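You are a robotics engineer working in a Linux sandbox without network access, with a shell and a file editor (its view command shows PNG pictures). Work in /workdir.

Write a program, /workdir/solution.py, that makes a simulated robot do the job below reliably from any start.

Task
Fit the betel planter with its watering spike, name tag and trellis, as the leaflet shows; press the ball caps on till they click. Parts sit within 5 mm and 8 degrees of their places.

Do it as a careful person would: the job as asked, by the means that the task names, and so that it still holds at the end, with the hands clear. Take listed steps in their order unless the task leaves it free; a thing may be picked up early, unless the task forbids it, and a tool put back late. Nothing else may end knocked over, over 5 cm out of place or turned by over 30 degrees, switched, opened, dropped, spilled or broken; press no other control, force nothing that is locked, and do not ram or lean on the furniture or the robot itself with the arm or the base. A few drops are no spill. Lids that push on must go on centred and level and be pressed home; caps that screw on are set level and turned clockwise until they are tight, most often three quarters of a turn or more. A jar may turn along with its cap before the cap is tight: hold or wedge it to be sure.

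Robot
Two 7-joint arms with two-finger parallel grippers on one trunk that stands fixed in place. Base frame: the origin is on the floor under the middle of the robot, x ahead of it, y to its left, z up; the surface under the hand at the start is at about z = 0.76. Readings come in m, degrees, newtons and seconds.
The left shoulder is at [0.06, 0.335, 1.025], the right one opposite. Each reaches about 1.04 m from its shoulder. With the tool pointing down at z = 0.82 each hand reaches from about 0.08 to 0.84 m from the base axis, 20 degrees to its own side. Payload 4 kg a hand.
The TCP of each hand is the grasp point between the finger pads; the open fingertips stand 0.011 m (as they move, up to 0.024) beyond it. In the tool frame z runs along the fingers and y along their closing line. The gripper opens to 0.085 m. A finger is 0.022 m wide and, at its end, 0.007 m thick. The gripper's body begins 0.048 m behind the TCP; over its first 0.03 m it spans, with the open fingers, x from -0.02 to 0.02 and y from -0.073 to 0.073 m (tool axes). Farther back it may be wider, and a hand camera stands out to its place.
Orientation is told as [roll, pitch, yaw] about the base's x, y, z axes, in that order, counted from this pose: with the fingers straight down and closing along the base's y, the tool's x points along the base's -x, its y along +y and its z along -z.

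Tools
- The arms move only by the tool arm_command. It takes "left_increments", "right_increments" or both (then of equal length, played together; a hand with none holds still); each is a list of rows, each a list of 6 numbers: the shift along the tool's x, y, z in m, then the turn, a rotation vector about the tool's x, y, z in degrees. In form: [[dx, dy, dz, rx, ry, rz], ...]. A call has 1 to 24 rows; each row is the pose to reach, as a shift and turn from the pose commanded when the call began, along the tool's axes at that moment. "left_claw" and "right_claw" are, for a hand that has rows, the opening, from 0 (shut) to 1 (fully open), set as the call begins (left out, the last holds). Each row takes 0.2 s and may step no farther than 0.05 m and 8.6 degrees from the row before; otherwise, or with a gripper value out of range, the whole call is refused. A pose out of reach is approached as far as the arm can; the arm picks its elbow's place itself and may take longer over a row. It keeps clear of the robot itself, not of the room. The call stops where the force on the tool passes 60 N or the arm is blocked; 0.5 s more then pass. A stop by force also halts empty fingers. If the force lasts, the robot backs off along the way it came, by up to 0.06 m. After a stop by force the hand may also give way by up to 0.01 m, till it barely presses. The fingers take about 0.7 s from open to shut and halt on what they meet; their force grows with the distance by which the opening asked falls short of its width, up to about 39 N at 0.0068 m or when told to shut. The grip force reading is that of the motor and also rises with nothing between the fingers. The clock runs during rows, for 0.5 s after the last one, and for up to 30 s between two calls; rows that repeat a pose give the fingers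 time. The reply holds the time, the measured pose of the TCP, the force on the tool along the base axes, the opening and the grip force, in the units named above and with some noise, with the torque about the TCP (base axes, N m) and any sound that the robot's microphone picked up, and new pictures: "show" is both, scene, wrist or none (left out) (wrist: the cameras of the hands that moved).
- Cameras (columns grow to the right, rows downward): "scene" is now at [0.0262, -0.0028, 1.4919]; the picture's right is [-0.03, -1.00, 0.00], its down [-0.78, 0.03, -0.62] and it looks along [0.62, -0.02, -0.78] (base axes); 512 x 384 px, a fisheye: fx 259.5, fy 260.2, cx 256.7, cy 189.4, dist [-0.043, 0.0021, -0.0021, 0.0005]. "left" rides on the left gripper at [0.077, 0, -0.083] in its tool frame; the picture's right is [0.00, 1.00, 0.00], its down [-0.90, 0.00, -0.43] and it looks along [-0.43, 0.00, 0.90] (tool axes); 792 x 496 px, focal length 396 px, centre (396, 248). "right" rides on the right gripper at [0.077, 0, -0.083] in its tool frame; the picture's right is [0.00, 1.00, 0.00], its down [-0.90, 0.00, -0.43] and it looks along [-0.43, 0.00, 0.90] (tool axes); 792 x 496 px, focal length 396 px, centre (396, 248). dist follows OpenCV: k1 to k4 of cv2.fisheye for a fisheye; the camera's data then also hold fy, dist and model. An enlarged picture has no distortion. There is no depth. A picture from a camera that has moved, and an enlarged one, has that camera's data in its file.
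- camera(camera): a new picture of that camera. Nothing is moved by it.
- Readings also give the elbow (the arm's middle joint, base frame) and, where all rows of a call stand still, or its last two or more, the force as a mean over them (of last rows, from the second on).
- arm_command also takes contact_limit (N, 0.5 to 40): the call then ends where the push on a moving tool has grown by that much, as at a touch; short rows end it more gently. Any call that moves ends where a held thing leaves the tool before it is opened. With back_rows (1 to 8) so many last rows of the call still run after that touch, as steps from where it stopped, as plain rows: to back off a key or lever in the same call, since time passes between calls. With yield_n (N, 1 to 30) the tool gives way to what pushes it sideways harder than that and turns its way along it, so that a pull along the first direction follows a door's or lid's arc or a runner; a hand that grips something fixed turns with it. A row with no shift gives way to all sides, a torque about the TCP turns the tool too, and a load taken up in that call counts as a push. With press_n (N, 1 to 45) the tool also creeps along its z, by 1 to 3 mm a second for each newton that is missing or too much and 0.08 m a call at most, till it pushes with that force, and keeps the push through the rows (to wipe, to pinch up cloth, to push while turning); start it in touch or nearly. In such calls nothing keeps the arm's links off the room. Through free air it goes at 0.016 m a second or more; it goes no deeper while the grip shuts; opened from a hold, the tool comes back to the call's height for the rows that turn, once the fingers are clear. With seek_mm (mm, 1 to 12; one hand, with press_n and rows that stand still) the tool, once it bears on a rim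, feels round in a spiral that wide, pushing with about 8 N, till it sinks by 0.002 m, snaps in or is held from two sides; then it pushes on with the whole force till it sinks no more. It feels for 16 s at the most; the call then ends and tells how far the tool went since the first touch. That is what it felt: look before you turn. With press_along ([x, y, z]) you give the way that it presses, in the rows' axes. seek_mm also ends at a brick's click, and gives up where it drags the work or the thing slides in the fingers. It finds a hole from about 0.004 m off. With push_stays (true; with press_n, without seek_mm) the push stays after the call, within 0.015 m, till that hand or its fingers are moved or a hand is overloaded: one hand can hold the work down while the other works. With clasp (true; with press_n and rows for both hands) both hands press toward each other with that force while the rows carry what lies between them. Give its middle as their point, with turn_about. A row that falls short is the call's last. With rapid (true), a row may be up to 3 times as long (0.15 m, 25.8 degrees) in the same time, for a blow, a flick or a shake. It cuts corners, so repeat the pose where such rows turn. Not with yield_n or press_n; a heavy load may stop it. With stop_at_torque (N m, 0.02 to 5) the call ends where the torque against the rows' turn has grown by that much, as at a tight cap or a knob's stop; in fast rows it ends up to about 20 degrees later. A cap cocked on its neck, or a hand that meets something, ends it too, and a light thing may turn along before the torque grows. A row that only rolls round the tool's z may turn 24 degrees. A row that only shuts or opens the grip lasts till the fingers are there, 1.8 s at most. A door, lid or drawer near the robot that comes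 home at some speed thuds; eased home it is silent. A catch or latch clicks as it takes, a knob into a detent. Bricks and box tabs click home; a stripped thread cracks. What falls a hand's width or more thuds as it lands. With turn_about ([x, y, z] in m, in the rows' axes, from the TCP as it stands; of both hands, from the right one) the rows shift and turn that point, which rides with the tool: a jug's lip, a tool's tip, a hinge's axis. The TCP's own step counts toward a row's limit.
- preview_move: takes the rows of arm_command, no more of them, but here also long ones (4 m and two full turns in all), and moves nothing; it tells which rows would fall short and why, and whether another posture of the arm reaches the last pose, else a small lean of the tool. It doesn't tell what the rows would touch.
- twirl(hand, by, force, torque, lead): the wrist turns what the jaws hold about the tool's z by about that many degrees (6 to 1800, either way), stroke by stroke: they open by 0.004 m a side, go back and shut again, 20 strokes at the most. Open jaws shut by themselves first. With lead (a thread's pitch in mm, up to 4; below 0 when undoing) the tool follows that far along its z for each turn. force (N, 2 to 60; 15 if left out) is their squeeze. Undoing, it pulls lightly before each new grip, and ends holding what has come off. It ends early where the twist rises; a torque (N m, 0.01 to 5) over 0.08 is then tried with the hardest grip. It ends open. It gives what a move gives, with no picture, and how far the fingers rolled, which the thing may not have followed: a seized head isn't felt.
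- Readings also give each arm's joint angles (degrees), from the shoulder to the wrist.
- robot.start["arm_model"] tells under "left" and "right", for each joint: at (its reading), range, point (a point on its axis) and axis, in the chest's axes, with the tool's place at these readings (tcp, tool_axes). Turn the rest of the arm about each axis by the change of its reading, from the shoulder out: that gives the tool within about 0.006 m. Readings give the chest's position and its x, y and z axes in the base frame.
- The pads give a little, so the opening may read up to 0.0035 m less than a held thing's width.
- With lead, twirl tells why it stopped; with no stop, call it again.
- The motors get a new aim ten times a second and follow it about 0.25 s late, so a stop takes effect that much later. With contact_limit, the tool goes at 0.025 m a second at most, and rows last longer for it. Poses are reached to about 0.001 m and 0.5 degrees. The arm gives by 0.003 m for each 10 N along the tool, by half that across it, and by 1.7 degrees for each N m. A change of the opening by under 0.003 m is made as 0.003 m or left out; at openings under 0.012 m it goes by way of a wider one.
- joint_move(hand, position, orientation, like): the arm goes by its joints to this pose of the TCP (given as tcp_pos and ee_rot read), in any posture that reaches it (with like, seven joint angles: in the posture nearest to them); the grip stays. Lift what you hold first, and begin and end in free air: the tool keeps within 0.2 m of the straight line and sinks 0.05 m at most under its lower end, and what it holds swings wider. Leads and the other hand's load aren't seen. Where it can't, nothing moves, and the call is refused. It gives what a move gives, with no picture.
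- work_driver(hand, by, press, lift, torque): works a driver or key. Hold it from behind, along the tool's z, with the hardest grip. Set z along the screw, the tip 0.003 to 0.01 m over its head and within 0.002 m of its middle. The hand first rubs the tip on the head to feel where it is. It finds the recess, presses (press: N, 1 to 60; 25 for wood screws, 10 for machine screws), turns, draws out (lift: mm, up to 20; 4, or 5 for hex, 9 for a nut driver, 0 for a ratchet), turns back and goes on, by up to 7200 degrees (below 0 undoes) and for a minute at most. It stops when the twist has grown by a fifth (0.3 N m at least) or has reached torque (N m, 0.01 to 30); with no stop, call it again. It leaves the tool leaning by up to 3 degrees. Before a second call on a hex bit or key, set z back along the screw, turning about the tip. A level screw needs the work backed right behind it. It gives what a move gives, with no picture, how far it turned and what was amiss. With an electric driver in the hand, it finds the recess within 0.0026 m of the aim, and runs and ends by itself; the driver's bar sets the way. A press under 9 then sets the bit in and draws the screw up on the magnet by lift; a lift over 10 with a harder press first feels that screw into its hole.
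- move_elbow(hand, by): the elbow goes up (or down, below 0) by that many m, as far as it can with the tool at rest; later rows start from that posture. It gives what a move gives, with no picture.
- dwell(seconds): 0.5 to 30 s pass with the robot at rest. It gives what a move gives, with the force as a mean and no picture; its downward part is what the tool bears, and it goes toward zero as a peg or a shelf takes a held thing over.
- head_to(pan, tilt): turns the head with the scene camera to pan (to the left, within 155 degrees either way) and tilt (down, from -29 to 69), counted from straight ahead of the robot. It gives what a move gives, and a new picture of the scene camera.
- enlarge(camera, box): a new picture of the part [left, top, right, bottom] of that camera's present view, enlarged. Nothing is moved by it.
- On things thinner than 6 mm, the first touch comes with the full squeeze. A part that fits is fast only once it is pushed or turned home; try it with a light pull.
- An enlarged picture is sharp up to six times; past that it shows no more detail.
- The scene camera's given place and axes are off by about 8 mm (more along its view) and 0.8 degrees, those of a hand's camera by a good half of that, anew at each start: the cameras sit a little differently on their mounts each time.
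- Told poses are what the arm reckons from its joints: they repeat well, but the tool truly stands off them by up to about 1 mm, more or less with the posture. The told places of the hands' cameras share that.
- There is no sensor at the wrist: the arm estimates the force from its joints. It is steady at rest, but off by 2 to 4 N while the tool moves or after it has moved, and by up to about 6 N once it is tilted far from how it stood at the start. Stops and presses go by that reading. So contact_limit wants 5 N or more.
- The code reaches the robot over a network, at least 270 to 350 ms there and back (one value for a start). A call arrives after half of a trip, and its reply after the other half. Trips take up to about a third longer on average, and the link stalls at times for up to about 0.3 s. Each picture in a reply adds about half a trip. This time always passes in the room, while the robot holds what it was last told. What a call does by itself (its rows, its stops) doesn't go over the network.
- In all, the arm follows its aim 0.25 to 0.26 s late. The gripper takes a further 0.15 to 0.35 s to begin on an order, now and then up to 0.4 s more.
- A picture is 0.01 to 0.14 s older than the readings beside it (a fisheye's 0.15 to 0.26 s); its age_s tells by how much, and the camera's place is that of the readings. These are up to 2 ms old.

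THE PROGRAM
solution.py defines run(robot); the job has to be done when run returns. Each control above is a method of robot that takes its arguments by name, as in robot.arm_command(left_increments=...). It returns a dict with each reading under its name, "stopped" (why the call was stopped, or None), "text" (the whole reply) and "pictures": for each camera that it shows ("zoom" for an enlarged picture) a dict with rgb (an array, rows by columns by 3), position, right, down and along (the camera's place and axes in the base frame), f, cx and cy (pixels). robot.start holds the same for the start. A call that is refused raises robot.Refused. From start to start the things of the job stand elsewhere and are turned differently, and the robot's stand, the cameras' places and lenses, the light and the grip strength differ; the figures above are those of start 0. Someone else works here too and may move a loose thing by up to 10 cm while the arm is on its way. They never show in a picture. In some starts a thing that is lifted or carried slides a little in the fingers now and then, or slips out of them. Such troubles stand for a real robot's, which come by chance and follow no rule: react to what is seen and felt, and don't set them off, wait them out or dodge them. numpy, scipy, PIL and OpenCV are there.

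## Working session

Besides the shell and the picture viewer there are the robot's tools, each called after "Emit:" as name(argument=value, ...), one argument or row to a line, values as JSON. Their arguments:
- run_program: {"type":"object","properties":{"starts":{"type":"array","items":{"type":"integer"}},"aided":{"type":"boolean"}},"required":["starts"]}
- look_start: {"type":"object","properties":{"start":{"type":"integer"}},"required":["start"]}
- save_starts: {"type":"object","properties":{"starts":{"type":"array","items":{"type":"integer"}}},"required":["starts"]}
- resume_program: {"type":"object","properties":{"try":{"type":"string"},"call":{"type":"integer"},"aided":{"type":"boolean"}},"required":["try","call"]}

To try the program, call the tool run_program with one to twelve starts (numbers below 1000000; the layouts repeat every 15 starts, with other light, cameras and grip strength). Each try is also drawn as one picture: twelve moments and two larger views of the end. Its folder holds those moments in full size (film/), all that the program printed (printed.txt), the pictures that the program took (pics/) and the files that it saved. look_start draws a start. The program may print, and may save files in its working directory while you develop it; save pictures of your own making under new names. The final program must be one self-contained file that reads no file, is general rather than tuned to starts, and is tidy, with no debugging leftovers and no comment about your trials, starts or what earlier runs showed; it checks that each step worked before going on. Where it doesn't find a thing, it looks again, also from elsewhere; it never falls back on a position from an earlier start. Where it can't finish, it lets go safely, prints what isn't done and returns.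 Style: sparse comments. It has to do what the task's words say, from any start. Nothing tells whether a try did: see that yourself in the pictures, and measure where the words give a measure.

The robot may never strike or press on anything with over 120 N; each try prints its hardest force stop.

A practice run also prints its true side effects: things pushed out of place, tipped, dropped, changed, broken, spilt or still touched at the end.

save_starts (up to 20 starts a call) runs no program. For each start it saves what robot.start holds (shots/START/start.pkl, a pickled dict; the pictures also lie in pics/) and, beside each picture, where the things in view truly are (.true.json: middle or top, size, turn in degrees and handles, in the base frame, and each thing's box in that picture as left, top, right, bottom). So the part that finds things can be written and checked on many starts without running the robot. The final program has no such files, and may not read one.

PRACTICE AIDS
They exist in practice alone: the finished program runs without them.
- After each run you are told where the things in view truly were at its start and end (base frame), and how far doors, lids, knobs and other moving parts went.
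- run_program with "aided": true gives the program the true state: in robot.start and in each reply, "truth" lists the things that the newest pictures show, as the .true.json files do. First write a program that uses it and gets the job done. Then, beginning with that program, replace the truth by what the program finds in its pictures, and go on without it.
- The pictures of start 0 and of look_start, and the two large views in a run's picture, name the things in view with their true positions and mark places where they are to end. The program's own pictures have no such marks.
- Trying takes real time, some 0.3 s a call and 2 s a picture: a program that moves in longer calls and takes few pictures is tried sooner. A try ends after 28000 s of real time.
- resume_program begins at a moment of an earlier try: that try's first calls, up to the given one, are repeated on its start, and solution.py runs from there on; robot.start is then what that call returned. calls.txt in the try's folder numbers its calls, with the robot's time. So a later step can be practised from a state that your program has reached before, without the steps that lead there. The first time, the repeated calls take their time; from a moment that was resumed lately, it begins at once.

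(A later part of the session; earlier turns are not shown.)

```bash
cd /workdir && cat src/e_job.py
```

```text
# ---------------------------------------------------------------- the table

PARTS = {'rung': 2, 'long cane': 2, 'short cane': 2, 'tag': 1, 'spike': 1, 'cap': 2}


class World:
    """What is known of the table. keep_out holds spaces that the arms avoid but that hide nothing."""

    def __init__(self):
        self.table = 0.76
        self.fixed, self.loose, self.mounted = {}, [], []
        self.keep_out = {'unknown': Thing('unknown', frame((0.38, 0, self.table)))}

    @property
    def solids(self):
        return [*self.fixed.values(), *self.loose, *self.mounted]

    @property
    def things(self):
        return [*self.solids, *self.keep_out.values()]

    def room(self, hands, balls, ignoring=None):
        P = balls[:, :3] @ hands[..., :3, :3].swapaxes(-1, -2) + hands[..., None, :3, 3]
        return clearance(P, balls[:, 3], [t for t in self.things if t is not ignoring], self.table).min(-1)

    def put_planter(self, pose):
        if 'planter' not in self.fixed:
            self.fixed.update(planter=Thing('planter', pose), plant=Thing('plant', pose))
        change = pose @ inv(self.fixed['planter'].pose)
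        for thing in (self.fixed['planter'], self.fixed['plant'], *self.mounted):
            thing.pose = change @ thing.pose

    def find(self, kind, views, count=1):
        levels = [self.table + {'planter': 0, 'rack': 0, 'rung': 14}.get(kind, 5) * MM]
        others = [thing for thing in self.solids if thing.kind != kind or kind in PARTS]
        found = find(kind, views, others, self.table, levels, count, lambda p: 0.33 < p[0] < 1 and abs(p[1]) < 0.85)
        if kind in PARTS and len(found) < count:
            planter = self.fixed['planter']
            found += find(kind, views, others + found, self.table, [self.table + 78 * MM], count - len(found),
                          lambda p: norm(p - planter.centre) < 0.14)
        log('find', kind, *[f'{t.support:.2f} {(t.centre / MM).round(1)} t{np.arccos(t.pose[2, 2].clip(-1, 1)) / DEG:.0f} {t.resting}' for t in found])  #dev
        return found

    def count(self, kind):
        return sum(part.kind == kind and part.sure for part in self.loose + self.mounted)

    def gone(self, thing, views):
        """True if the views should show the thing and do not, or if it was only a guess."""
        if sum(len(view.outline(thing, self.solids)[0]) for view in views) < 40:
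            return False
        others = [other for other in self.solids if other is not thing]
        support = fit(Thing(thing.kind, thing.pose), views, others, (2, 2, 2, 1, 1, 2), reach=3 * MM)
        if support < 0.55: log('gone?', thing.kind, support)  #dev
        return support < 0.45 or not thing.sure

    def take_stock(self, views, in_hand=None):
        """Checks the things that the views should show, and looks in them for those that are missing."""
        if 'planter' not in self.fixed or self.gone(self.fixed['planter'], views):
            for planter in self.find('planter', views):
                self.put_planter(planter.pose)
        if 'planter' not in self.fixed:
            return
        if 'rack' not in self.fixed or self.gone(self.fixed['rack'], views):
            self.fixed.update(('rack', rack) for rack in self.find('rack', views))
        self.loose = [part for part in self.loose if not self.gone(part, views)]
        for kind, count in PARTS.items():
            missing = count - self.count(kind) - (kind == in_hand)
            if missing > 0:
                self.loose += self.find(kind, views, missing)
        canes = [[part.pose[:3, 3] for part in self.loose if part.kind == kind and part.pose[2, 2] > 0.98]
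                 for kind in ('long cane', 'short cane')]
        if len(canes[0]) == len(canes[1]) == 2:
            back, front = np.mean(canes, 1)
            heading = spin(np.arctan2(*(back - front)[1::-1]) / DEG - 90)
            self.fixed['stand'] = Thing('stand', frame((*(back + front)[:2] / 2, self.table)) @ heading
                                        @ offset(*-np.mean(STAND_PEGS, 0)))

    def on_brink(self, part):
        """True for a part that lies on the cane board, so near its edge that a jolt would roll it off."""
        if 'stand' not in self.fixed:
            return False
        x, y, z = np.abs(apply(inv(self.fixed['stand'].pose), part.centre)) / MM
        return z > 15 and -8 < max(x - 150, y - 110) < 3

    def free_spots(self, radius):
        """Level places in easy reach with that much free room round them."""
        ring = np.array([spin(a)[:3, 0] * r for a in range(0, 360, 20) for r in np.linspace(0, radius, 6)])
        for x, y in itertools.product((0.58, 0.54, 0.62, 0.66), np.arange(-0.4, 0.41, 0.04)):
            for level in (self.table, self.table + 8 * MM):
                P = ring + (x, y, level)
                borne = clearance(P - 2 * MM * UP, 0, self.solids, self.table).max() < 0
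                if borne and clearance(P + 6 * MM * UP, 0, self.things, self.table).min() > 5 * MM:
                    yield np.array([x, y, level])


class Seat:
    """A part's place: depth under the mouths, which are (thing, point on it in mm).

    The part is let go at one of the heights shy above its place; the tag slides home where the leaves bar the hand.
    """

    def __init__(self, kind, depth, *mouths):
        self.kind, self.depth, self.mouths = kind, depth * MM, mouths
        self.shy = MM * np.array({'tag': [-1, 12, 20, 26], 'spike': [-1, 14], 'cap': [1.5]}.get(kind, [-1]))
        self.part, self.clicked = Thing(kind, self.pose), False

    @property
    def entries(self):
        return np.array([apply(thing.pose, np.array(point) * MM) for thing, point in self.mouths])

    @property
    def pose(self):
        entries = self.entries
        along = entries[1] - entries[0] if len(entries) == 2 else self.mouths[0][0].pose[:3, 0]
        return frame(entries.mean(0) - UP * self.depth) @ spin(np.arctan2(along[1], along[0]) / DEG)

    @property
    def poses(self):
        return self.pose @ turns(self.kind)

    def misfit(self, pose):
        """How far a part in that pose is above its place and beside it, at its worst foot."""
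        feet = apply(pose, [(x * MM, 0, 0) for x in (PEGS if self.kind == 'rung' else [0])])
        d = feet[:, None] - (self.entries - UP * self.depth)
        return d[..., 2].mean(1).max(), norm(d[..., :2]).min(1).max()


class Layby:
    """A spot where a part is laid down, in any of its low resting attitudes, to be taken again."""

    depth, shy = 0.0, np.zeros(1)

    def __init__(self, kind, spot):
        shape, self.poses = SHAPES[kind], []
        for (roll, tilt, yaws), sign in itertools.product(LOOKS[kind][1], (1, -1)):
            height = -((shape.corners - shape.centre) @ resting_axes(roll, tilt, 0)[2]).min()
            if height < 0.02 and tilt < 100 and yaws and (sign > 0 or roll or tilt):
                self.poses += [frame(spot + UP * (height + 1.5 * MM), resting_axes(roll * sign, tilt * sign, yaw))
                               @ frame(-shape.centre) for yaw in range(0, 360, 30)]
        self.poses = np.array(self.poses)


# ---------------------------------------------------------------- the job

# Per kind, the ways to grip it: the place between the pads (closing along its y), the width in mm, and a cost.
GRIPS = {
    'spike': [(offset(z=56), 36, 0), (offset(z=21), 15.6, 3)],
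    'tag': [(offset(x, 0, 68 + abs(x) / 3), 4, abs(x) / 20) for x in (0, -10, 10, -18, 18)]
           + [(offset(z=68) @ spin(90), 46, 5)],
    'long cane': [(offset(z=99), 17, 0), (offset(z=60), 17, 2)],
    'short cane': [(offset(z=60), 17, 0)],
    'rung': [(offset(x, 0, 4), 22, abs(x) / 25) for x in (0, -40, 40)],
    'cap': [(offset(z=20.5), 22.6, 0)],
}
# How far in mm the fingertips reach past that place, how far it lies off the pads' middle, and a cost.
BITES = [(12, 0, 0), (8, 0, 0.3), (6, 5, 0.7), (6, -5, 0.7), (5, 0, 1), (2.5, 0, 2.5), (1, 0, 4)]
OPEN_TO_TAKE, OPEN_TO_LEAVE, LIFT = 14 * MM, 8 * MM, 55 * MM

Plan = collections.namedtuple('Plan', 'cost arm part pose hand width q')
Placing = collections.namedtuple('Placing', 'pose shy q')


def grasps(kind):
    """(cost, the hand's pose on the part, the width between the pads), the best first."""
    found = []
    for (place, width, cost), tilt, (past, off, shallow) in itertools.product(GRIPS[kind], range(-180, 180, 10), BITES):
        if past > 4 or not SHAPES[kind].round.all():
            hidden_foot = 'cane' in kind and 28 < tilt < 58
            hand = place @ hand_pose((0, 0, 0), 0, tilt) @ offset(off, 0, past - finger_reach(width * MM) / MM)
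            found.append((cost + shallow + hidden_foot + abs(tilt - 5) / 35, hand, width * MM))
    return sorted(found, key=lambda grasp: grasp[0])


def nudges(kind):
    """Shifts in mm at which a part is lowered till it finds its opening, the likeliest first."""
    step, spread = ((4, 0.6), (2.2, 1.2)) if kind == 'tag' else ((2, 2), (2.5, 1.3))
    grid = np.array(list(itertools.product(range(-4, 5), repeat=2))) * step
    return grid[np.argsort(norm(grid / spread))[:17]]


class Job:
    def __init__(self, robot):
        self.world = World()
        self.left, self.right = self.arms = [Arm(robot, name, self.world) for name in ('left', 'right')]
        self.arm, self.seats, self.doubt = self.right, [], None

    # ------------------------------------------------------------ looking

    def park(self):
        side = self.arm.chain.side
        if not self.arm.visit([hand_pose((0.3, 0.58 * side, self.world.table + 0.34), 55 * side, 5)]):
            raise NoWay(f'the {self.arm.name} arm cannot be moved aside')

    def use(self, arm):
        if arm is not self.arm:
            self.park()
            self.arm = arm

    def tour(self, arm):
        self.use(arm)
        arm.jaws(FULLY_OPEN)
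        side, views = arm.chain.side, []
        for x, y, z, heading, tilt in ((0.52, 0.47, 0.33, 70, 5), (0.62, 0.42, 0.33, 0, 25), (0.55, 0.28, 0.3, -15, 55),
                                       (0.62, 0.1, 0.33, 0, 25), (0.6, 0.2, 0.3, -80, 5)):
            goals = [hand_pose((x, y * side, self.world.table + z + up), heading * side, tilt) for up in (0, 0.07, 0.13)]
            if arm.visit(goals, np.arange(3)):
                views.append(arm.look())
        return views

    def survey(self):
        world, views = self.world, []
        for arm in self.arms:
            views += self.tour(arm)
            arm.camera.white = white_balance([view for view in views if view.camera is arm.camera])
        pairs = common_marks(views)
        world.table = calibrate([arm.camera for arm in self.arms], pairs, world.table)
        world.take_stock(views)
        for y in (0, 0.25, -0.25):
            if 'planter' not in world.fixed:
                world.take_stock(self.look_at(np.array([0.68, y, world.table]), 0.45))
        if 'planter' not in world.fixed:
            raise Failed('the planter is not to be seen')
        planter = world.fixed['planter'].pose[:3, 3]
        leaflet = leaflet_pose(pairs, world.table, planter[0] + 0.12)
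        if leaflet is None:
            leaflet = frame(planter + 0.16 * EX) @ spin(25, EY)
        log('leaflet', leaflet[:3, 3], leaflet[:3, 0])  #dev
        world.keep_out = {'leaflet': Thing('leaflet', leaflet),
                          'clutter': Thing('clutter', frame((max(leaflet[0, 3] + 0.12, 0.95), 0, world.table)))}

    def look_at(self, point, distance, slant=0):
        """Pictures of a point from three sides: from above, or with slant more from the side."""
        arm, views = self.arm, []
        if not arm.hold and arm.gap < 0.04:
            arm.jaws(0.05)
        towards = np.arctan2(point[1] - 0.33 * arm.chain.side, point[0]) / DEG
        for heading, tilt in ((-30, 40), (0, 12), (30, 40)):
            goals, penalty = [], []
            for turned, tilted, farther in itertools.product((0, -25, 25), (0, 15, 30), (0, 0.08, 0.16)):
                hand = hand_pose(point, towards + heading + turned, tilt + abs(slant - tilted))
                camera = hand @ arm.camera.on_hand
                goals.append(shifted(hand, point - camera[:3, 3] - (distance + farther) * camera[:3, 2]))
                penalty.append(abs(turned) / 25 + tilted / 15 + farther / 0.08)
            if arm.visit(goals, np.array(penalty)):
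                views.append(arm.look())
        return views

    def sights(self, marks, hover, q):
        """For each (thing, point), a pose left and one right of hover from which the camera sees it well."""
        arm, side, chosen = self.arm, hover[:3, 1], []
        shifts = np.array([s * side + ahead * cross(side, UP) + up * UP for s in (-0.035, 0.035)
                           for ahead in np.arange(-0.12, 0.13, 0.04) for up in (0, 0.04, 0.08)])
        way = np.stack([shifted(np.tile(hover, (len(shifts), 1, 1)), shifts * s) for s in (1, 0.8, 0.6, 0.4, 0.2)], 1)
        room = self.world.room(way, arm.balls)
        postures, spare = arm.chain.solve(way[:, 0], np.tile(q, (len(way), 1)), 12, 0.2)
        usable = np.flatnonzero((room.min(1) > 2 * MM) & (room[:, 0] > 6 * MM) & (spare > 3))
        for thing, point in marks:
            worth = np.zeros(len(shifts))
            for i in usable:
                P = arm.view_from(way[i, 0]).outline(thing, self.world.solids, [GREEN] if arm.hold else None)[0]
                worth[i] = (norm(P - point) < 0.022).sum() / (1 + (norm(shifts[i]) / (0.14 if arm.hold else 0.07)) ** 2)
            for half in np.split(np.arange(len(shifts)), 2):
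                if worth[half].max() > 3:
                    chosen.append(half[worth[half].argmax()])
        log('sights', *[(shifts[i] / MM).round() for i in chosen])  #dev
        return [(way[i, 0], postures[i]) for i in dict.fromkeys(chosen)] or [(hover, q)]

    def look_round(self, marks, hover, q):
        """Goes toward hover and takes pictures of the marks from beside it."""
        arm, views = self.arm, []
        for pose, posture in self.sights(marks, hover, arm.posture(hover, q)):
            if views:
                arm.move(hover, pose)
            else:
                arm.travel(pose, posture)
            views.append(arm.look())
        return views

    def look_held(self):
        """Renews where the held part's foot points; it may have sunk and tipped between the pads."""
        hold, view, solids = self.arm.hold, self.arm.look(), self.world.solids
        view.held, taken, side = [], view.hand @ hold.anchor, view.hand[:3, 1]
        ahead = unit(cross(side, UP))
        pads = frame(apply(view.hand, 12 * MM * UP), np.stack([ahead, side, cross(ahead, side)], 1))

        def fitted(slide, slack):
            part = Thing(hold.kind, pads @ slide @ inv(pads) @ taken)
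            support = fit(part, [view], solids, slack, 3 * MM, pivot=pads)
            log('in hand', support, (part.pose - taken)[:3, 3] @ pads[:3, :3] / MM, rotvec(part.pose[:3, :3] @ taken[:3, :3].T) @ pads[:3, :3] / DEG)  #dev
            return support * len(np.unique(view.project(view.outline(part, solids)[0]) // 4, axis=0)), part.pose
< truncated lines 291-370 >
...] - q_there).max(2)).min(1)
            if total.min() < (best.cost if best else np.inf):
                best = Plan(total.min(), arm, part, poses[total.argmin()], hand, width, q[total.argmin()])
        return best

    def take(self, plan):
        world, (_, arm, part, part.pose, hand, width, q) = self.world, plan
        log('PLAN', part.kind, plan.cost, arm.name, 'tilt', np.arctan2(hand[0, 2] + hand[1, 2], -hand[2, 2]) / DEG, 'at', (hand[:3, 3] / MM).round(), 'tool', (part.pose @ hand)[:3, 2])  #dev
        self.use(arm)
        arm.jaws(width + OPEN_TO_TAKE)
        above, expected, lean = part.pose @ hand @ offset(z=-100), part.centre, 0.02 if part.resting else 2
        views = self.look_round([(part, (part.pose @ hand @ offset(z=12))[:3, 3])], above, q)
        self.doubt = expected
        world.loose.remove(part)
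        support = fit(part, views, world.solids, (4, 4, 2, lean, lean, 4))
        log('before taking', support, (part.centre - expected) / MM)  #dev
        for view in views: shot(view, [part], world.solids, 'take')  #dev
        if support > 0.4 and norm(part.centre - expected) < 8 * MM:
            arm.move(above, part.pose @ hand @ offset(z=-55))
            views.append(arm.look())
            fit(part, views, world.solids, (1, 1, 1, lean, lean, 2), reach=3 * MM)
            support = fit(Thing(part.kind, part.pose), views[-1:], world.solids, (0.2,) * 6, reach=2 * MM)
            log('before taking', support, (part.centre - expected) / MM)  #dev
            shot(views[-1], [part], world.solids, 'take')  #dev
        if support < 0.4 or norm(part.centre - expected) > 8 * MM:
            raise Failed(f'the {part.kind} is not where it was')
        goal = part.pose @ hand
        arm.line(goal, step=5 * MM, contact_limit=8)
        if norm((arm.pose - goal)[:3, 3]) < 3 * MM:
            arm.jaws(0)
        log('gap', arm.gap / MM, width / MM)  #dev
        if abs(arm.gap - width) > min(3 * MM, width / 2):
            arm.jaws(width + OPEN_TO_TAKE)
            arm.line(goal @ offset(z=-80))
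            raise Failed(f'the {part.kind} was not caught')
        arm.hold, self.doubt = Hold(part.kind, inv(arm.pose) @ part.pose, width), None
        arm.move(shifted(goal, UP * LIFT), step=0.012)

    def laybys(self, kind, near):
        for margin in (0.05, 0.02):
            spots = sorted(self.world.free_spots(SHAPES[kind].radius + margin), key=lambda spot: norm(spot - near))
            yield from (Layby(kind, spot) for spot in spots[:4:3])

    def move_aside(self, part):
        """Lays the part down where it is free and easy to take; False if there is no way to."""
        for layby in self.laybys(part.kind, part.centre):
            if plan := self.plan(part, layby):
                self.take(plan)
                self.lay_down([layby])
                return True
        return False

    def fetch(self, seat):
        """Takes a part for the seat; one that lies awkwardly is only laid down better."""
        parts = [part for part in self.world.loose if part.kind == seat.kind]
        if not parts:
            raise Failed(f'no loose {seat.kind} is to be seen')
        parts.sort(key=lambda part: norm(part.centre - seat.pose[:3, 3]) - part.sure)
        for part in parts:
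            if plan := self.plan(part, seat):
                return self.take(plan)
        if not any(self.move_aside(part) for part in parts):
            self.doubt = parts[0].centre
            raise NoWay(f'the {seat.kind} cannot be reached')

    # ------------------------------------------------------------ placing

    def holding(self):
        arm = self.arm
        if arm.hold and arm.gap < arm.hold.width - min(4 * MM, arm.hold.width / 2):
            log('DROPPED', arm.gap / MM)  #dev
            arm.hold, self.doubt = None, arm.pose[:3, 3]
        return arm.hold is not None

    def release(self):
        arm = self.arm
        width, arm.hold = arm.hold.width, None
        arm.jaws(width + OPEN_TO_LEAVE)
        arm.move(arm.aim @ offset(z=-50), step=0.015)

    def easiest_placing(self, target):
        """Which of the target's poses the held part is best put into, from what height, in what posture; or None."""
        arm = self.arm
        for leeway in (0, 3 * MM):
            cost, q = self.placings(arm, target, arm.hold.anchor, arm.hold.width, leeway=leeway)
            cost += 0.5 * np.abs(q - arm.q).max(1)
            if np.isfinite(cost.min()):
                shy, pose = divmod(cost.argmin(), len(target.poses))
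                return Placing(pose, target.shy[shy], q[cost.argmin()])
        return None

    def lay_down(self, laybys=()):
        arm = self.arm
        for layby in itertools.chain(laybys, self.laybys(arm.hold.kind, arm.pose[:3, 3])):
            if placing := self.easiest_placing(layby):
                goal = layby.poses[placing.pose] @ inv(arm.hold.grip)
                above = shifted(goal, 0.03 * UP)
                log('LAY DOWN', goal[:3, 3], layby.poses[placing.pose][:3, 2])  #dev
                arm.travel(above, arm.posture(above, placing.q))
                arm.line(goal, step=4 * MM, contact_limit=8)
                self.doubt = goal[:3, 3]
                return self.release()
        raise NoWay(f'the {arm.hold.kind} cannot be laid down')

    def measure(self, seat, views):
        """Renews the poses of the things that bear the seat."""
        world = self.world
        for thing, _ in seat.mouths:
            seen, others = Thing(thing.kind, thing.pose), [t for t in world.solids if t is not thing]
            if thing.kind == 'planter':
                fit(seen, views, others, (5, 5, 2, 0.2, 0.2, 3), reach=7 * MM)
                support = fit(seen, views, others, (1.5, 1.5, 1.5, 0.1, 0.1, 1), reach=2 * MM, only=[GREEN])
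            else:
                fit(seen, views, others, (4, 4, 1, 1, 1, 1), reach=7 * MM)
                support = fit(seen, views, others, (1, 1, 0.5, 0.5, 0.5, 1), reach=2 * MM)
            log('measure', thing.kind, support, (seen.centre - thing.centre) / MM, rotvec(seen.pose[:3, :3] @ thing.pose[:3, :3].T) / DEG)  #dev
            for view in views: shot(view, [seen], others, 'target')  #dev
            if support < 0.3:
                self.doubt = world.fixed['planter'].centre
                raise Failed(f'the {thing.kind} is not where it was')
            if thing.kind == 'planter':
                world.put_planter(seen.pose)
            else:
                thing.pose = seen.pose

    def insert(self, seat):
        """Aims the held part at its seat and lowers it, a little aside each time that it meets a rim."""
        arm, placing = self.arm, self.easiest_placing(seat)
        if not placing:
            raise NoWay(f'the {seat.kind} cannot be brought to its place')

        def above(height, nudge=(0, 0)):
            if not self.holding():
                raise Failed(f'the {seat.kind} slipped out')
            return shifted(seat.poses[placing.pose] @ offset(*nudge) @ inv(arm.hold.grip), UP * height)

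        log('place', above(0)[:3, 2], 'shy', placing.shy / MM)  #dev
        marks, clear = [(thing, entry) for (thing, _), entry in zip(seat.mouths, seat.entries)], seat.depth + 0.012
        self.measure(seat, self.look_round(marks, above(clear + 0.006), placing.q))
        arm.move(above(clear + 0.006), above(clear))
        self.look_held()
        arm.sounds = ''
        for nudge in nudges(seat.kind):
            arm.move(above(clear, nudge))
            arm.line(above(placing.shy, nudge), step=4 * MM, contact_limit=8)
            high = (arm.pose - above(0))[2, 3]
            log('INSERT', seat.kind, nudge, 'high', high / MM, (arm.pose - above(0))[:2, 3] / MM)  #dev
            if seat.depth - high > min(0.35 * seat.depth, 0.0115) or 'snap' in arm.sounds:
                return
            clear = max(high, seat.depth) + 5 * MM
            arm.move(shifted(arm.aim, UP * (clear - high)), step=0.01)
        arm.move(above(seat.depth + 0.02))
        raise Failed(f'the {seat.kind} does not go in')

    def place(self, seat):
        arm = self.arm
        self.insert(seat)
        self.doubt = seat.pose[:3, 3]
        self.release()
        seat.clicked = 'snap' in arm.sounds
        if not self.check(seat, [arm.look()]):
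            raise Failed(f'the {seat.kind} does not sit in its place')
        self.doubt = None

    def pressing(self, seat):
        """The best arm to press the cap, the hand's pose as it touches, and the posture."""
        tilts, headings = np.array(list(itertools.product((0, 15, 30, 45, 60, 75), range(-180, 180, 20)))).T
        # A tilted hand sets the lower edge of its fingertips on the cap's axis, so that the cap stays level.
        hands = np.array([hand_pose(seat.pose[:3, 3] + 32.5 * MM * UP, heading, tilt)
                          @ offset(min(tilt, 10), 0, -finger_reach(0) / MM) for tilt, heading in zip(tilts, headings)])
        way, options = ways(hands, (), (0, 0.02, 0.04)), []
        for arm in self.arms:
            cost, q = arm.postures(way, self.world.room(way, hand_balls(0), seat.part).min(1))
            cost += tilts / 15 + 0.3 * np.abs(q - arm.q).max(1) + (arm is not self.arm)
            options.append((cost.min(), arm, hands[cost.argmin()], q[cost.argmin()]))
        cost, *best = min(options, key=lambda option: option[0])
        log('PRESS', best[0].name, cost, best[1][:3, 2])  #dev
        if np.isinf(cost):
            raise NoWay('the cap cannot be reached from above')
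        return best

    def press(self, seat):
        """Presses the cap from above with shut fingers, harder each time, till it snaps on."""
        arm, touch, q = self.pressing(seat)
        self.use(arm)
        arm.jaws(0)
        cap, hover = Thing('cap', shifted(seat.pose, 1.5 * MM * UP)), shifted(touch, 0.04 * UP)
        views = self.look_round([(seat.part, seat.part.centre)], hover, q)
        self.doubt, arm.sounds = seat.pose[:3, 3], ''
        support = fit(cap, views, [t for t in self.world.solids if t is not seat.part], (3, 3, 0.5, 0.2, 0.2, 1), 6 * MM)
        log('press aim', support, (cap.pose - seat.pose)[:3, 3] / MM)  #dev
        for view in views: shot(view, [cap], [t for t in self.world.solids if t is not seat.part], 'press')  #dev
        if support < 0.3:
            raise Failed('the cap is not on its pin')
        arm.move(hover)
        for ahead in (0, 2 * MM, -2 * MM):
            aim = shifted(touch, (cap.centre - seat.part.centre) * [1, 1, 0] + ahead * cross(touch[:3, 1], UP))
            arm.move(shifted(aim, 8 * MM * UP), shifted(aim, 3 * MM * UP), step=0.01)
            for force in (10, 16, 22, 28, 33, 39, 45):
                stopped = arm.press_down(force)
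                log('press', force, (arm.pose - aim)[:3, 3] / MM, rotvec(arm.pose[:3, :3] @ aim[:3, :3].T) / DEG, arm.reply[arm.name + '_force'], stopped)  #dev
                if stopped or 'snap' in arm.sounds or norm((arm.pose - aim)[:3, 3]) > 7 * MM:
                    break
            arm.move(shifted(arm.aim, 10 * MM * UP), step=2 * MM)
            if 'snap' in arm.sounds:
                seat.clicked, self.doubt = True, None
                break
        arm.move(hover)
        if not seat.clicked:
            raise Failed('the cap did not click')

    # ------------------------------------------------------------ the whole

    def done(self, seat):
        return seat.part in self.world.mounted and (seat.clicked or seat.kind != 'cap')

    def mount(self, seat):
        world, trouble = self.world, None
        for _ in range(12):
            try:
                if self.holding() and trouble and self.doubt is None:
                    with contextlib.suppress(NoWay):
                        self.lay_down()
                if self.doubt is not None or world.count(seat.kind) < PARTS[seat.kind]:
                    self.clear_up(seat)
                if not self.holding() and seat.part not in world.mounted:
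                    trouble = self.fetch(seat)
                if self.holding():
                    self.place(seat)
                if seat.part in world.mounted and not self.done(seat):
                    self.press(seat)
            except Failed as failure:
                log('FAILED', failure)  #dev
                trouble = failure
            if self.done(seat):
                return
        raise trouble or Failed(f'the {seat.kind} cannot be taken the right way')

    def secure_caps(self):
        for cap in [part for part in self.world.loose if part.kind == 'cap' and self.world.on_brink(part)]:
            log('SECURE', cap.centre)  #dev
            with contextlib.suppress(Failed):
                self.move_aside(cap)
            if self.holding():
                self.lay_down()
            if self.doubt is not None:
                self.world.take_stock(self.look_at(np.r_[self.doubt[:2], self.world.table + 0.03], 0.38))
                self.doubt = None

    def assemble(self):
        world = self.world
        self.survey()
        planter = world.fixed['planter']
        far_first = sorted(PEGS, key=lambda x: -x * planter.pose[0, 0])
        lower = [Seat('long cane', 25, (planter, (x, 0, 115))) for x in far_first]
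        joints = [(seat.part, (0, 0, 143)) for seat in lower]
        upper = [Seat('short cane', 25, joint) for joint in joints]
        tips = [(seat.part, (0, 0, 89)) for seat in upper]
        self.seats = [Seat('spike', 35, (planter, (*SOCKET, 80))), Seat('tag', 40.5, (planter, (*SLOT, 80.5))),
                      *lower, Seat('rung', 33, *joints), *upper, Seat('rung', 19, *tips),
                      *(Seat('cap', 11, tip) for tip in tips)]
        for seat in self.seats:
            if seat is lower[0]:
                self.secure_caps()
            self.mount(seat)
        views = self.look_at(planter.pose[:3, 3] + 0.16 * UP, 0.42, 30)
        for seat in self.seats:
            for view in views: shot(view, [seat.part], world.solids, 'final')  #dev
            if world.gone(seat.part, views):
                self.doubt = seat.part.centre
                self.mount(seat)

    def finish(self):
        """Puts down what is still held and takes the hand away."""
        with contextlib.suppress(Failed):
            if self.holding():
                self.lay_down()
        with contextlib.suppress(Failed):
            if self.holding():
                self.arm.line(shifted(self.arm.aim, -0.4 * UP), step=5 * MM, contact_limit=6)
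                self.release()
        with contextlib.suppress(Failed):
            self.park()


def run(robot):
    robot = Logged(robot)  #dev
    job = Job(robot)
    try:
        job.assemble()
        print('DONE', robot.time)  #dev
    except Failed as failure:
        left = [seat.kind for seat in job.seats if not job.done(seat)]
        print(f'Not finished: {failure}. Not fitted: {", ".join(left) or "all parts"}.')
    job.finish()
```

```bash
cd /workdir && sed -n 285,375p src/e_job.py
```

```text
        def fitted(slide, slack):
            part = Thing(hold.kind, pads @ slide @ inv(pads) @ taken)
            support = fit(part, [view], solids, slack, 3 * MM, pivot=pads)
            log('in hand', support, (part.pose - taken)[:3, 3] @ pads[:3, :3] / MM, rotvec(part.pose[:3, :3] @ taken[:3, :3].T) @ pads[:3, :3] / DEG)  #dev
            return support * len(np.unique(view.project(view.outline(part, solids)[0]) // 4, axis=0)), part.pose

        proof, pose = fitted(np.eye(4), (0.2, 1.5, 0.2, 0.3 if hold.kind == 'tag' else 0.7, 0.2, 0.7))
        # A cap lies in the fingers' shadow, where its outline cannot tell a slide.
        if hold.kind != 'cap':
            better, slid = max((fitted(offset(z=-4) @ spin(tipped, EY), (0.3, 1.5, 2, 0.7, 1.5, 0.7))
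                                for tipped in (0, -3, 3)), key=lambda found: found[0])
            if better > 1.13 * proof:
                log('SLID', better / max(proof, 1), (slid - taken)[:3, 3] @ pads[:3, :3] / MM, rotvec(slid[:3, :3] @ taken[:3, :3].T) @ pads[:3, :3] / DEG)  #dev
                pose = slid
        shot(view, [Thing(hold.kind, pose)], solids, 'held', anchor=hold.anchor)  #dev
        hold.grip = inv(view.hand) @ shifted(pose, UP * (taken - pose)[2, 3])

    def check(self, seat, views):
        """Looks for the part at its seat; True if it sits there. One that is hung up there counts as loose."""
        world, found = self.world, []
        world.mounted = [part for part in world.mounted if part is not seat.part]
        for high in np.arange(0, seat.depth + 5 * MM, 9 * MM):
            part = Thing(seat.kind, shifted(seat.pose, UP * high))
            fit(part, views, world.solids, (2, 2, 3, 2, 2, 2))
            found.append((fit(part, views, world.solids, (1, 1, 1, 1, 1, 1), reach=2 * MM) - high * 2, part))
        support, part = max(found, key=lambda f: f[0])
        high, aside = seat.misfit(part.pose)
        log('SEATED', seat.kind, support, high / MM, aside / MM)  #dev
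        for view in views: shot(view, [part], world.solids, 'seated')  #dev
        if support > 0.4 and -8 * MM < high < 5 * MM and aside < 4.5 * MM:
            seat.part.pose = seat.pose
            world.mounted.append(seat.part)
            return True
        if support > 0.5 and len(views) > 1:
            world.loose.append(part)
        seat.clicked = False
        return False

    def clear_up(self, seat):
        """Looks again where something was not as expected, and everywhere if a part is still missing."""
        world, doubt, hold = self.world, self.doubt, self.arm.hold
        world.keep_out['seat'] = Thing(seat.kind, seat.pose)
        try:
            if doubt is not None and norm((doubt - seat.part.centre)[:2]) < 0.15 and not hold:
                self.check(seat, self.look_at(world.keep_out['seat'].centre, 0.3, 30))
            if doubt is not None and seat.part not in world.mounted:
                world.take_stock(self.look_at(np.r_[doubt[:2], world.table + 0.03], 0.38), hold and hold.kind)
            self.doubt = None
            for arm in sorted(self.arms, key=lambda arm: arm is not self.arm):
                if not hold and seat.part not in world.mounted and world.count(seat.kind) < PARTS[seat.kind]:
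                    world.take_stock(self.tour(arm))
        finally:
            del world.keep_out['seat']

    # ------------------------------------------------------------ taking

    def placings(self, arm, target, grip, width, part=None, leeway=0.0):
        """Cost and posture for putting a part into each pose of the target, for each height of letting go."""
        seated, ups = target.poses @ inv(grip), target.depth + np.array([0.005, 0.02])
        way = np.vstack([np.concatenate([ways(shifted(seated, UP * shy), (0, 0.02, 0.05), ((target.depth - shy) / 2,)),
                                         ways(seated, (), ups)], 1) for shy in target.shy])
        near, room = arm.chain.within_reach(way).all(1), np.zeros(len(way))
        room[near] = self.world.room(way[near], hand_balls(width, width + OPEN_TO_LEAVE), part).min(1) + leeway
        cost, q = arm.postures(way, room)
        return cost + np.repeat(target.shy, len(seated)) / 0.02, q

    def plan(self, part, target):
        """The easiest way to take the part so that it can be put into the target; None if there is none."""
        world, best, poses = self.world, None, part.pose @ turns(part.kind)
        options = [(cost + 8 * max(-part.centre[1] * arm.chain.side, 0), arm, hand, width)
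                   for cost, hand, width in grasps(part.kind) for arm in self.arms]
        for cost, arm, hand, width in sorted(options, key=lambda option: option[0]):
            if best and cost + 0.8 > best.cost:
                break
            way = ways(poses @ hand, (0, 0.015, 0.035, 0.06, 0.1), (0.025, LIFT))
            room = world.room(way[:, 0], hand_balls(width), part) * arm.chain.within_reach(way).all(1)
            if room.max() <= 0:
                continue
            placing, q_there = self.placings(arm, target, inv(hand), width, part)
            if np.isinf(placing).all():
                continue
            room[room > 0] = np.minimum(room[room > 0], world.room(way[room > 0], hand_balls(width + OPEN_TO_TAKE)).min(1))
            taking, q = arm.postures(way, room)
            total = cost + (taking + 0.2 * np.abs(q - arm.q).max(1))[:, None] + placing
            total = (total + 0.4 * np.abs(q[:, None] - q_there).max(2)).min(1)
            if total.min() < (best.cost if best else np.inf):
                best = Plan(total.min(), arm, part, poses[total.argmin()], hand, width, q[total.argmin()])
        return best

    def take(self, plan):
```

```bash
cd /workdir && cat src/a_geometry.py src/d_arm.py
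```

```text
"""Fits the betel planter with its spike, tag and trellis, guided by the two hand cameras."""
import collections
import contextlib
import functools
import itertools

import cv2
import numpy as np
from scipy.optimize import least_squares
from scipy.sparse.csgraph import dijkstra
from scipy.spatial.transform import Rotation

MM = 0.001
DEG = np.pi / 180
EX, EY, UP = np.eye(3)
FINGERS_DOWN = np.diag([-1.0, 1.0, -1.0])


class Failed(Exception):
    """A step that did not work out."""


class NoWay(Failed):
    """A place that the arm cannot get to."""


# ---------------------------------------------------------------- geometry

def norm(v):
    return np.sqrt(np.einsum('...i,...i', v, v))


def cross(a, b):
    return a[..., [1, 2, 0]] * b[..., [2, 0, 1]] - a[..., [2, 0, 1]] * b[..., [1, 2, 0]]


def unit(v):
    v = np.asarray(v, float)
    return v / np.maximum(norm(v), 1e-12)[..., None]


def turn(vector):
    return Rotation.from_rotvec(vector).as_matrix()


def rotvec(R):
    return Rotation.from_matrix(R).as_rotvec()


def frame(p=(0, 0, 0), R=np.eye(3)):
    T = np.eye(4)
    T[:3, :3], T[:3, 3] = R, p
    return T


def spin(degrees, axis=UP):
    return frame(R=turn(axis * degrees * DEG))


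def offset(x=0.0, y=0.0, z=0.0):
    return frame(np.array([x, y, z]) * MM)


def inv(T):
    return frame(-T[:3, :3].T @ T[:3, 3], T[:3, :3].T)


def apply(T, P):
    return np.asarray(P, float) @ T[:3, :3].T + T[:3, 3]


def shifted(T, d):
    T = np.array(T)
    T[..., :3, 3] += d
    return T


def angle(A, B):
    return norm(rotvec(A[:3, :3].T @ B[:3, :3])) / DEG


def hand_pose(p, heading, tilt):
    """Fingers down, then swung up by tilt toward heading; above zero tilt the camera is on top."""
    return frame(p) @ spin(heading + 180) @ spin(tilt, EY) @ frame(R=FINGERS_DOWN)


# ---------------------------------------------------------------- the arms

FULLY_OPEN = 0.085


def ways(poses, backs, ups):
    """For each pose: itself drawn back along the tool by each of backs, then raised by each of ups."""
    return np.stack([poses @ offset(z=-b / MM) for b in backs] + [shifted(poses, UP * u) for u in ups], 1)


class Hold:
    """A part between the pads: grip is its pose in the hand as last seen, anchor as it was known best."""

    def __init__(self, kind, grip, width):
        self.kind, self.grip, self.anchor, self.width = kind, grip, grip, width

    def part(self, hand):
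        return Thing(self.kind, hand @ self.grip)


class Chain:
    """One arm's joints, evaluated for many postures at once."""

    SEEDS = np.radians([[0, 30, -30, 85, 10, 65, roll] for roll in (-110, 0, 110)]
                       + [[0, 50, -30, 90, 30, -50, roll] for roll in (-90, 90)]
                       + [[0, 60, -70, 90, *wrist, roll] for wrist in ((100, 60), (-80, -60)) for roll in (-90, 90)])

    def __init__(self, start, name):
        model, chest = start['arm_model'][name], frame(start['chest position'], np.array(start['chest axes']).T)
        self.side = 1 if name == 'left' else -1
        self.at, (self.low, self.high) = np.radians(model['at']), np.radians(model['range']).T
        self.point, self.axis = apply(chest, model['point']), unit(np.array(model['axis']) @ chest[:3, :3].T)
        self.tool = chest @ frame(model['tcp'], Rotation.from_matrix(np.array(model['tool_axes']).T).as_matrix())
        self.wrist = apply(inv(self.tool), self.point[5])
        self.span = norm(self.point[3] - self.point[1]) + norm(self.point[5] - self.point[3])
        self.skew = cross(np.eye(3)[None], self.axis[:, None])

    def forward(self, q):
        """The tool's poses, and each joint's point and axis."""
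        R, t, points, axes = np.tile(np.eye(3), (len(q), 1, 1)), np.zeros((len(q), 3)), [], []
        for a, point, axis, K in zip((q - self.at).T[..., None, None], self.point, self.axis, self.skew):
            points.append(R @ point + t)
            axes.append(R @ axis)
            R = R @ (np.eye(3) + np.sin(a) * K + (1 - np.cos(a)) * (K @ K))
            t = points[-1] - R @ point
        T = np.tile(np.eye(4), (len(q), 1, 1))
        T[:, :3, :3], T[:, :3, 3] = R, t
        return T @ self.tool, np.stack(points, 1), np.stack(axes, 1)

    def solve(self, goals, q, steps, comfort=0.0):
        """Postures for the goals from q on, and their degrees to spare (below zero if out of reach).

        With comfort, the spare joint is used to keep off the joints' ends and the elbow up.
        """
        for i in range(steps + 1):
            T, P, A = self.forward(q)
            e = np.c_[goals[:, :3, 3] - T[:, :3, 3], 0.3 * rotvec(goals[:, :3, :3] @ T[:, :3, :3].swapaxes(1, 2))]
            spare = np.minimum(q - self.low, self.high - q)
            if i == steps:
                spare[:, 3] = np.minimum(spare[:, 3], q[:, 3] - 0.3)
                return q, np.where(norm(e) < MM, spare.min(1) / DEG, -90)
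            J = np.concatenate([cross(A, T[:, None, :3, 3] - P), 0.3 * A], 2).swapaxes(1, 2)
            weighted = np.clip(spare / 0.15, 0.03, 1)[..., None] * J.swapaxes(1, 2)
            inverse = weighted @ np.linalg.inv(J @ weighted + 3e-4 * np.eye(6))
            dq = inverse @ (e / np.maximum(norm(e) / 0.15, 1)[:, None])[..., None]
            if comfort and i < steps - 4:
                wish = np.exp((self.low - q) / 0.3) - np.exp((q - self.high) / 0.3)
                wish[:, :3] += cross(A[:, :3], P[:, 3:4] - P[:, :3]) @ [0, 0.3 * self.side, 0.6]
                dq += comfort * (np.eye(7) - inverse @ J) @ wish[..., None]
            q = np.clip(q + dq[..., 0].clip(-0.5, 0.5), self.low, self.high)

    def within_reach(self, goals):
        return norm(goals[..., :3, :3] @ self.wrist + goals[..., :3, 3] - self.point[1]) < self.span

    def easiest(self, goals):
        n = len(self.SEEDS)
        q, spare = self.solve(np.repeat(goals, n, 0), np.tile(self.SEEDS, (len(goals), 1)), 26, 0.4)
        strain = np.abs(q - self.SEEDS[1]) @ [2, 2, 2, 0, 5, 2, 1] - np.minimum(spare, 22)
        return q.reshape(-1, n, 7)[np.arange(len(goals)), strain.reshape(-1, n).argmin(1)]


class Arm:
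    def __init__(self, robot, name, world):
        self.robot, self.name, self.world, self.reply = robot, name, world, robot.start
        self.chain, self.aim = Chain(robot.start, name), self.pose
        self.camera = Camera(robot.start['pictures'][name], self.pose)
        self.hold, self.sounds = None, ''

    @property
    def pose(self):
        R = Rotation.from_euler('xyz', self.reply[self.name + '_ee_rot'], degrees=True).as_matrix()
        return frame(self.reply[self.name + '_tcp_pos'], R @ FINGERS_DOWN)

    @property
    def q(self):
        return np.radians(self.reply[self.name + '_joint angles'])

    @property
    def gap(self):
        return float(np.clip(self.reply[self.name + '_finger_gap'], 0, FULLY_OPEN))

    def view_from(self, hand, picture=None):
        view = View(self.camera, hand, self.gap, picture)
        if self.hold:
            view.held = [self.hold.part(hand)]
        return view

    def call(self, control, **arguments):
        reply = getattr(self.robot, control)(**arguments)
        self.sounds += ''.join(line for line in reply['text'].splitlines() if 'heard' in line)
        return reply

    def command(self, rows, **options):
        self.reply = self.call('arm_command', **{self.name + '_increments': rows}, **options)

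    def look(self):
        picture = self.call('camera', camera=self.name)['pictures'][self.name]
        return self.view_from(told_pose(picture) @ inv(self.camera.on_hand), picture)

    def jaws(self, gap):
        self.command([[0] * 6], **{self.name + '_claw': float(min(gap / FULLY_OPEN, 1))})

    def press_down(self, force):
        self.command([[0] * 6] * 7, press_n=force, press_along=(-self.pose[2, :3]).tolist())
        self.aim = self.pose
        return self.reply['stopped']

    def line(self, *goals, step=0.03, **options):
        """Straight moves through the goals; returns why they were stopped, if they were."""
        poses = []
        for a, b in zip((self.aim, *goals), goals):
            n = 1 + int(max(norm(b[:3, 3] - a[:3, 3]) / step, angle(a, b) / 5))
            turned = rotvec(a[:3, :3].T @ b[:3, :3])
            poses += [frame(a[:3, 3] + s * (b - a)[:3, 3], a[:3, :3] @ turn(s * turned)) for s in np.arange(1, n + 1) / n]
        for i in range(0, len(poses), 24):
            moves = inv(self.aim) @ np.array(poses[i:i + 24])
            self.command(np.c_[moves[:, :3, 3], rotvec(moves[:, :3, :3]) / DEG].tolist(), **options)
            self.aim = poses[i:i + 24][-1]
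            stopped = self.reply['stopped'] or ('out of reach' in self.reply['text'] and 'out of reach')
            if stopped:
                log('stopped', stopped[:60], (self.pose - self.aim)[:3, 3] / MM, self.reply[self.name + '_force'])  #dev
                self.aim = self.pose
                return stopped
        return None

    def move(self, *goals, **options):
        stopped = self.line(*goals, **options)
        if stopped:
            raise Failed(f'the {self.name} arm was stopped: {stopped}')

    @property
    def balls(self):
        load = [self.hold.part(np.eye(4)).surface] if self.hold else []
        return np.vstack([hand_balls(self.gap), *(np.c_[P, np.full(len(P), MM)] for P in load)])

    def forearm_room(self, q):
        joints = self.chain.forward(q)[1]
        P = joints[:, 3:4] + (joints[:, 5:6] - joints[:, 3:4]) * np.linspace(0, 1, 6)[:, None]
        return clearance(P, 0.06, self.world.things, self.world.table).min(1)

    def postures(self, ways, room):
        """Cost and joint angles for working along each way: a row of nearby poses with that much room."""
        cost, q = np.full(len(ways), np.inf), np.zeros((len(ways), 7))
        free, n = np.flatnonzero((room > 0.8 * MM) & self.chain.within_reach(ways).all(1)), ways.shape[1]
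        if len(free):
            q[free] = self.chain.easiest(ways[free, 0])
            along, spare = self.chain.solve(ways[free].reshape(-1, 4, 4), np.repeat(q[free], n, 0), 10, 0.2)
            spare = np.where(self.forearm_room(along) > 0.01, spare, -90).reshape(-1, n).min(1)
            cost[free] = np.where(spare > 3, (np.maximum(30 - spare, 0) / 18) ** 2
                                  + (np.maximum(10 - room[free] / MM, 0) / 7) ** 2, np.inf)
        return cost, q

    def posture(self, goal, near):
        return self.chain.solve(goal[None], near[None], 12, 0.2)[0][0]

    def travel(self, goal, q):
        """Goes by the joints to the pose goal in posture q, by a way that touches nothing."""
        for margin, stride in ((0.025, 75), (0.014, 35), (0.006, 15)):
            corners = self.route(q, margin)
            if corners is None:
                continue
            way = [q for a, b in zip(corners, corners[1:])
                   for q in np.linspace(a, b, 2 + int(np.abs(b - a).max() / (stride * DEG)))[1:]]
            log('travel', self.name, round(margin / MM), len(corners) - 1, len(way), ((q - self.q) / DEG).round(), (q / DEG).round())  #dev
            try:
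                for posture in way[:-1]:
                    self.hop(self.chain.forward(posture[None])[0][0], posture)
                return self.hop(goal, q)
            except self.robot.Refused:
                log('REFUSED', __import__('sys').exc_info()[1])  #dev
                continue
        raise NoWay(f'the {self.name} arm has no free way')

    def hop(self, goal, q):
        orientation = Rotation.from_matrix(goal[:3, :3] @ FINGERS_DOWN).as_euler('xyz', degrees=True)
        self.reply = self.call('joint_move', hand=self.name, position=goal[:3, 3].tolist(),
                               orientation=orientation.tolist(), like=(q / DEG).tolist())
        self.aim = self.pose if self.reply['stopped'] else goal
        if np.abs(self.q - q).max() > 12 * DEG: log('POSTURE OFF', ((self.q - q) / DEG).round())  #dev
        if self.reply['stopped']:
            raise Failed(f'the {self.name} arm was stopped: {self.reply["stopped"]}')

    def route(self, goal, margin):
        """The postures at the corners of the shortest way to the posture goal that keeps this margin, if any."""
        ends, balls = np.array([self.q, goal]), self.balls

        def room(q):
            T = self.chain.forward(q)[0]
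            return np.minimum(self.world.room(T, balls), self.forearm_room(q)), T[:, :3, 3]

        def free(a, b):
            free_room, places = room(np.linspace(a, b, 3 + int(np.abs(b - a).max() / (1.5 * DEG))))
            needed = np.minimum(end_room - 2 * MM + 0.2 * norm(places[:, None] - end_places), margin).min(1)
            over_table = not self.hold or places[:, 0].min() > min(end_places[:, 0].min(), 0.5) - 0.08
            return over_table and (free_room > needed).all()

        end_room, end_places = room(ends)
        if free(*ends):
            return ends
        lifts = [(x, 0, z) for z in (0, 0.05, 0.1, 0.17, 0.25, 0.33) for x in (0, -0.09, -0.2)]
        mids = np.repeat(np.vstack([np.linspace(*ends, 4), self.chain.SEEDS[:3]]), len(lifts), 0)
        goals = shifted(self.chain.forward(mids)[0], np.tile(lifts, (7, 1)))
        backed = ways(self.chain.forward(ends)[0], (0.05, 0.1, 0.16), ()).reshape(-1, 4, 4)
        vias, spare = self.chain.solve(np.vstack([goals, backed]), np.vstack([mids, np.repeat(ends, 3, 0)]), 12, 0.2)
        via_room, places = room(vias)
        nodes = np.vstack([ends, vias[(spare > 0) & (via_room > 0.01) & (places[:, 0] > 0.25)]])
        length = np.abs(nodes[:, None] - nodes).max(2) + 0.2 * norm(nodes[:, None] - nodes) + 0.2
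        is_free = functools.cache(lambda a, b: free(nodes[a], nodes[b]))
        while True:
            total, after = dijkstra(length, indices=1, return_predecessors=True)
            if np.isinf(total[0]) or is_free.cache_info().currsize > 400:
                return None
            path = [0]
            while path[-1] != 1:
                path.append(after[path[-1]])
            blocked = next((leg for leg in zip(path, path[1:]) if not is_free(*sorted(leg))), None)
            if blocked is None:
                return nodes[path]
            length[blocked] = length[blocked[::-1]] = np.inf

    def visit(self, goals, penalty=0.0):
        """Travels to the best of the poses that it can get to; False if there is none."""
        goals = np.array(goals)
        cost, q = self.postures(goals[:, None], self.world.room(goals, self.balls) - 0.012)
        cost += penalty + 0.2 * np.abs(q - self.q).max(1)
        for i in np.argsort(cost)[:3]:
            if np.isfinite(cost[i]):
                with contextlib.suppress(NoWay):
                    self.travel(goals[i], q[i])
                    return True
        return False
```

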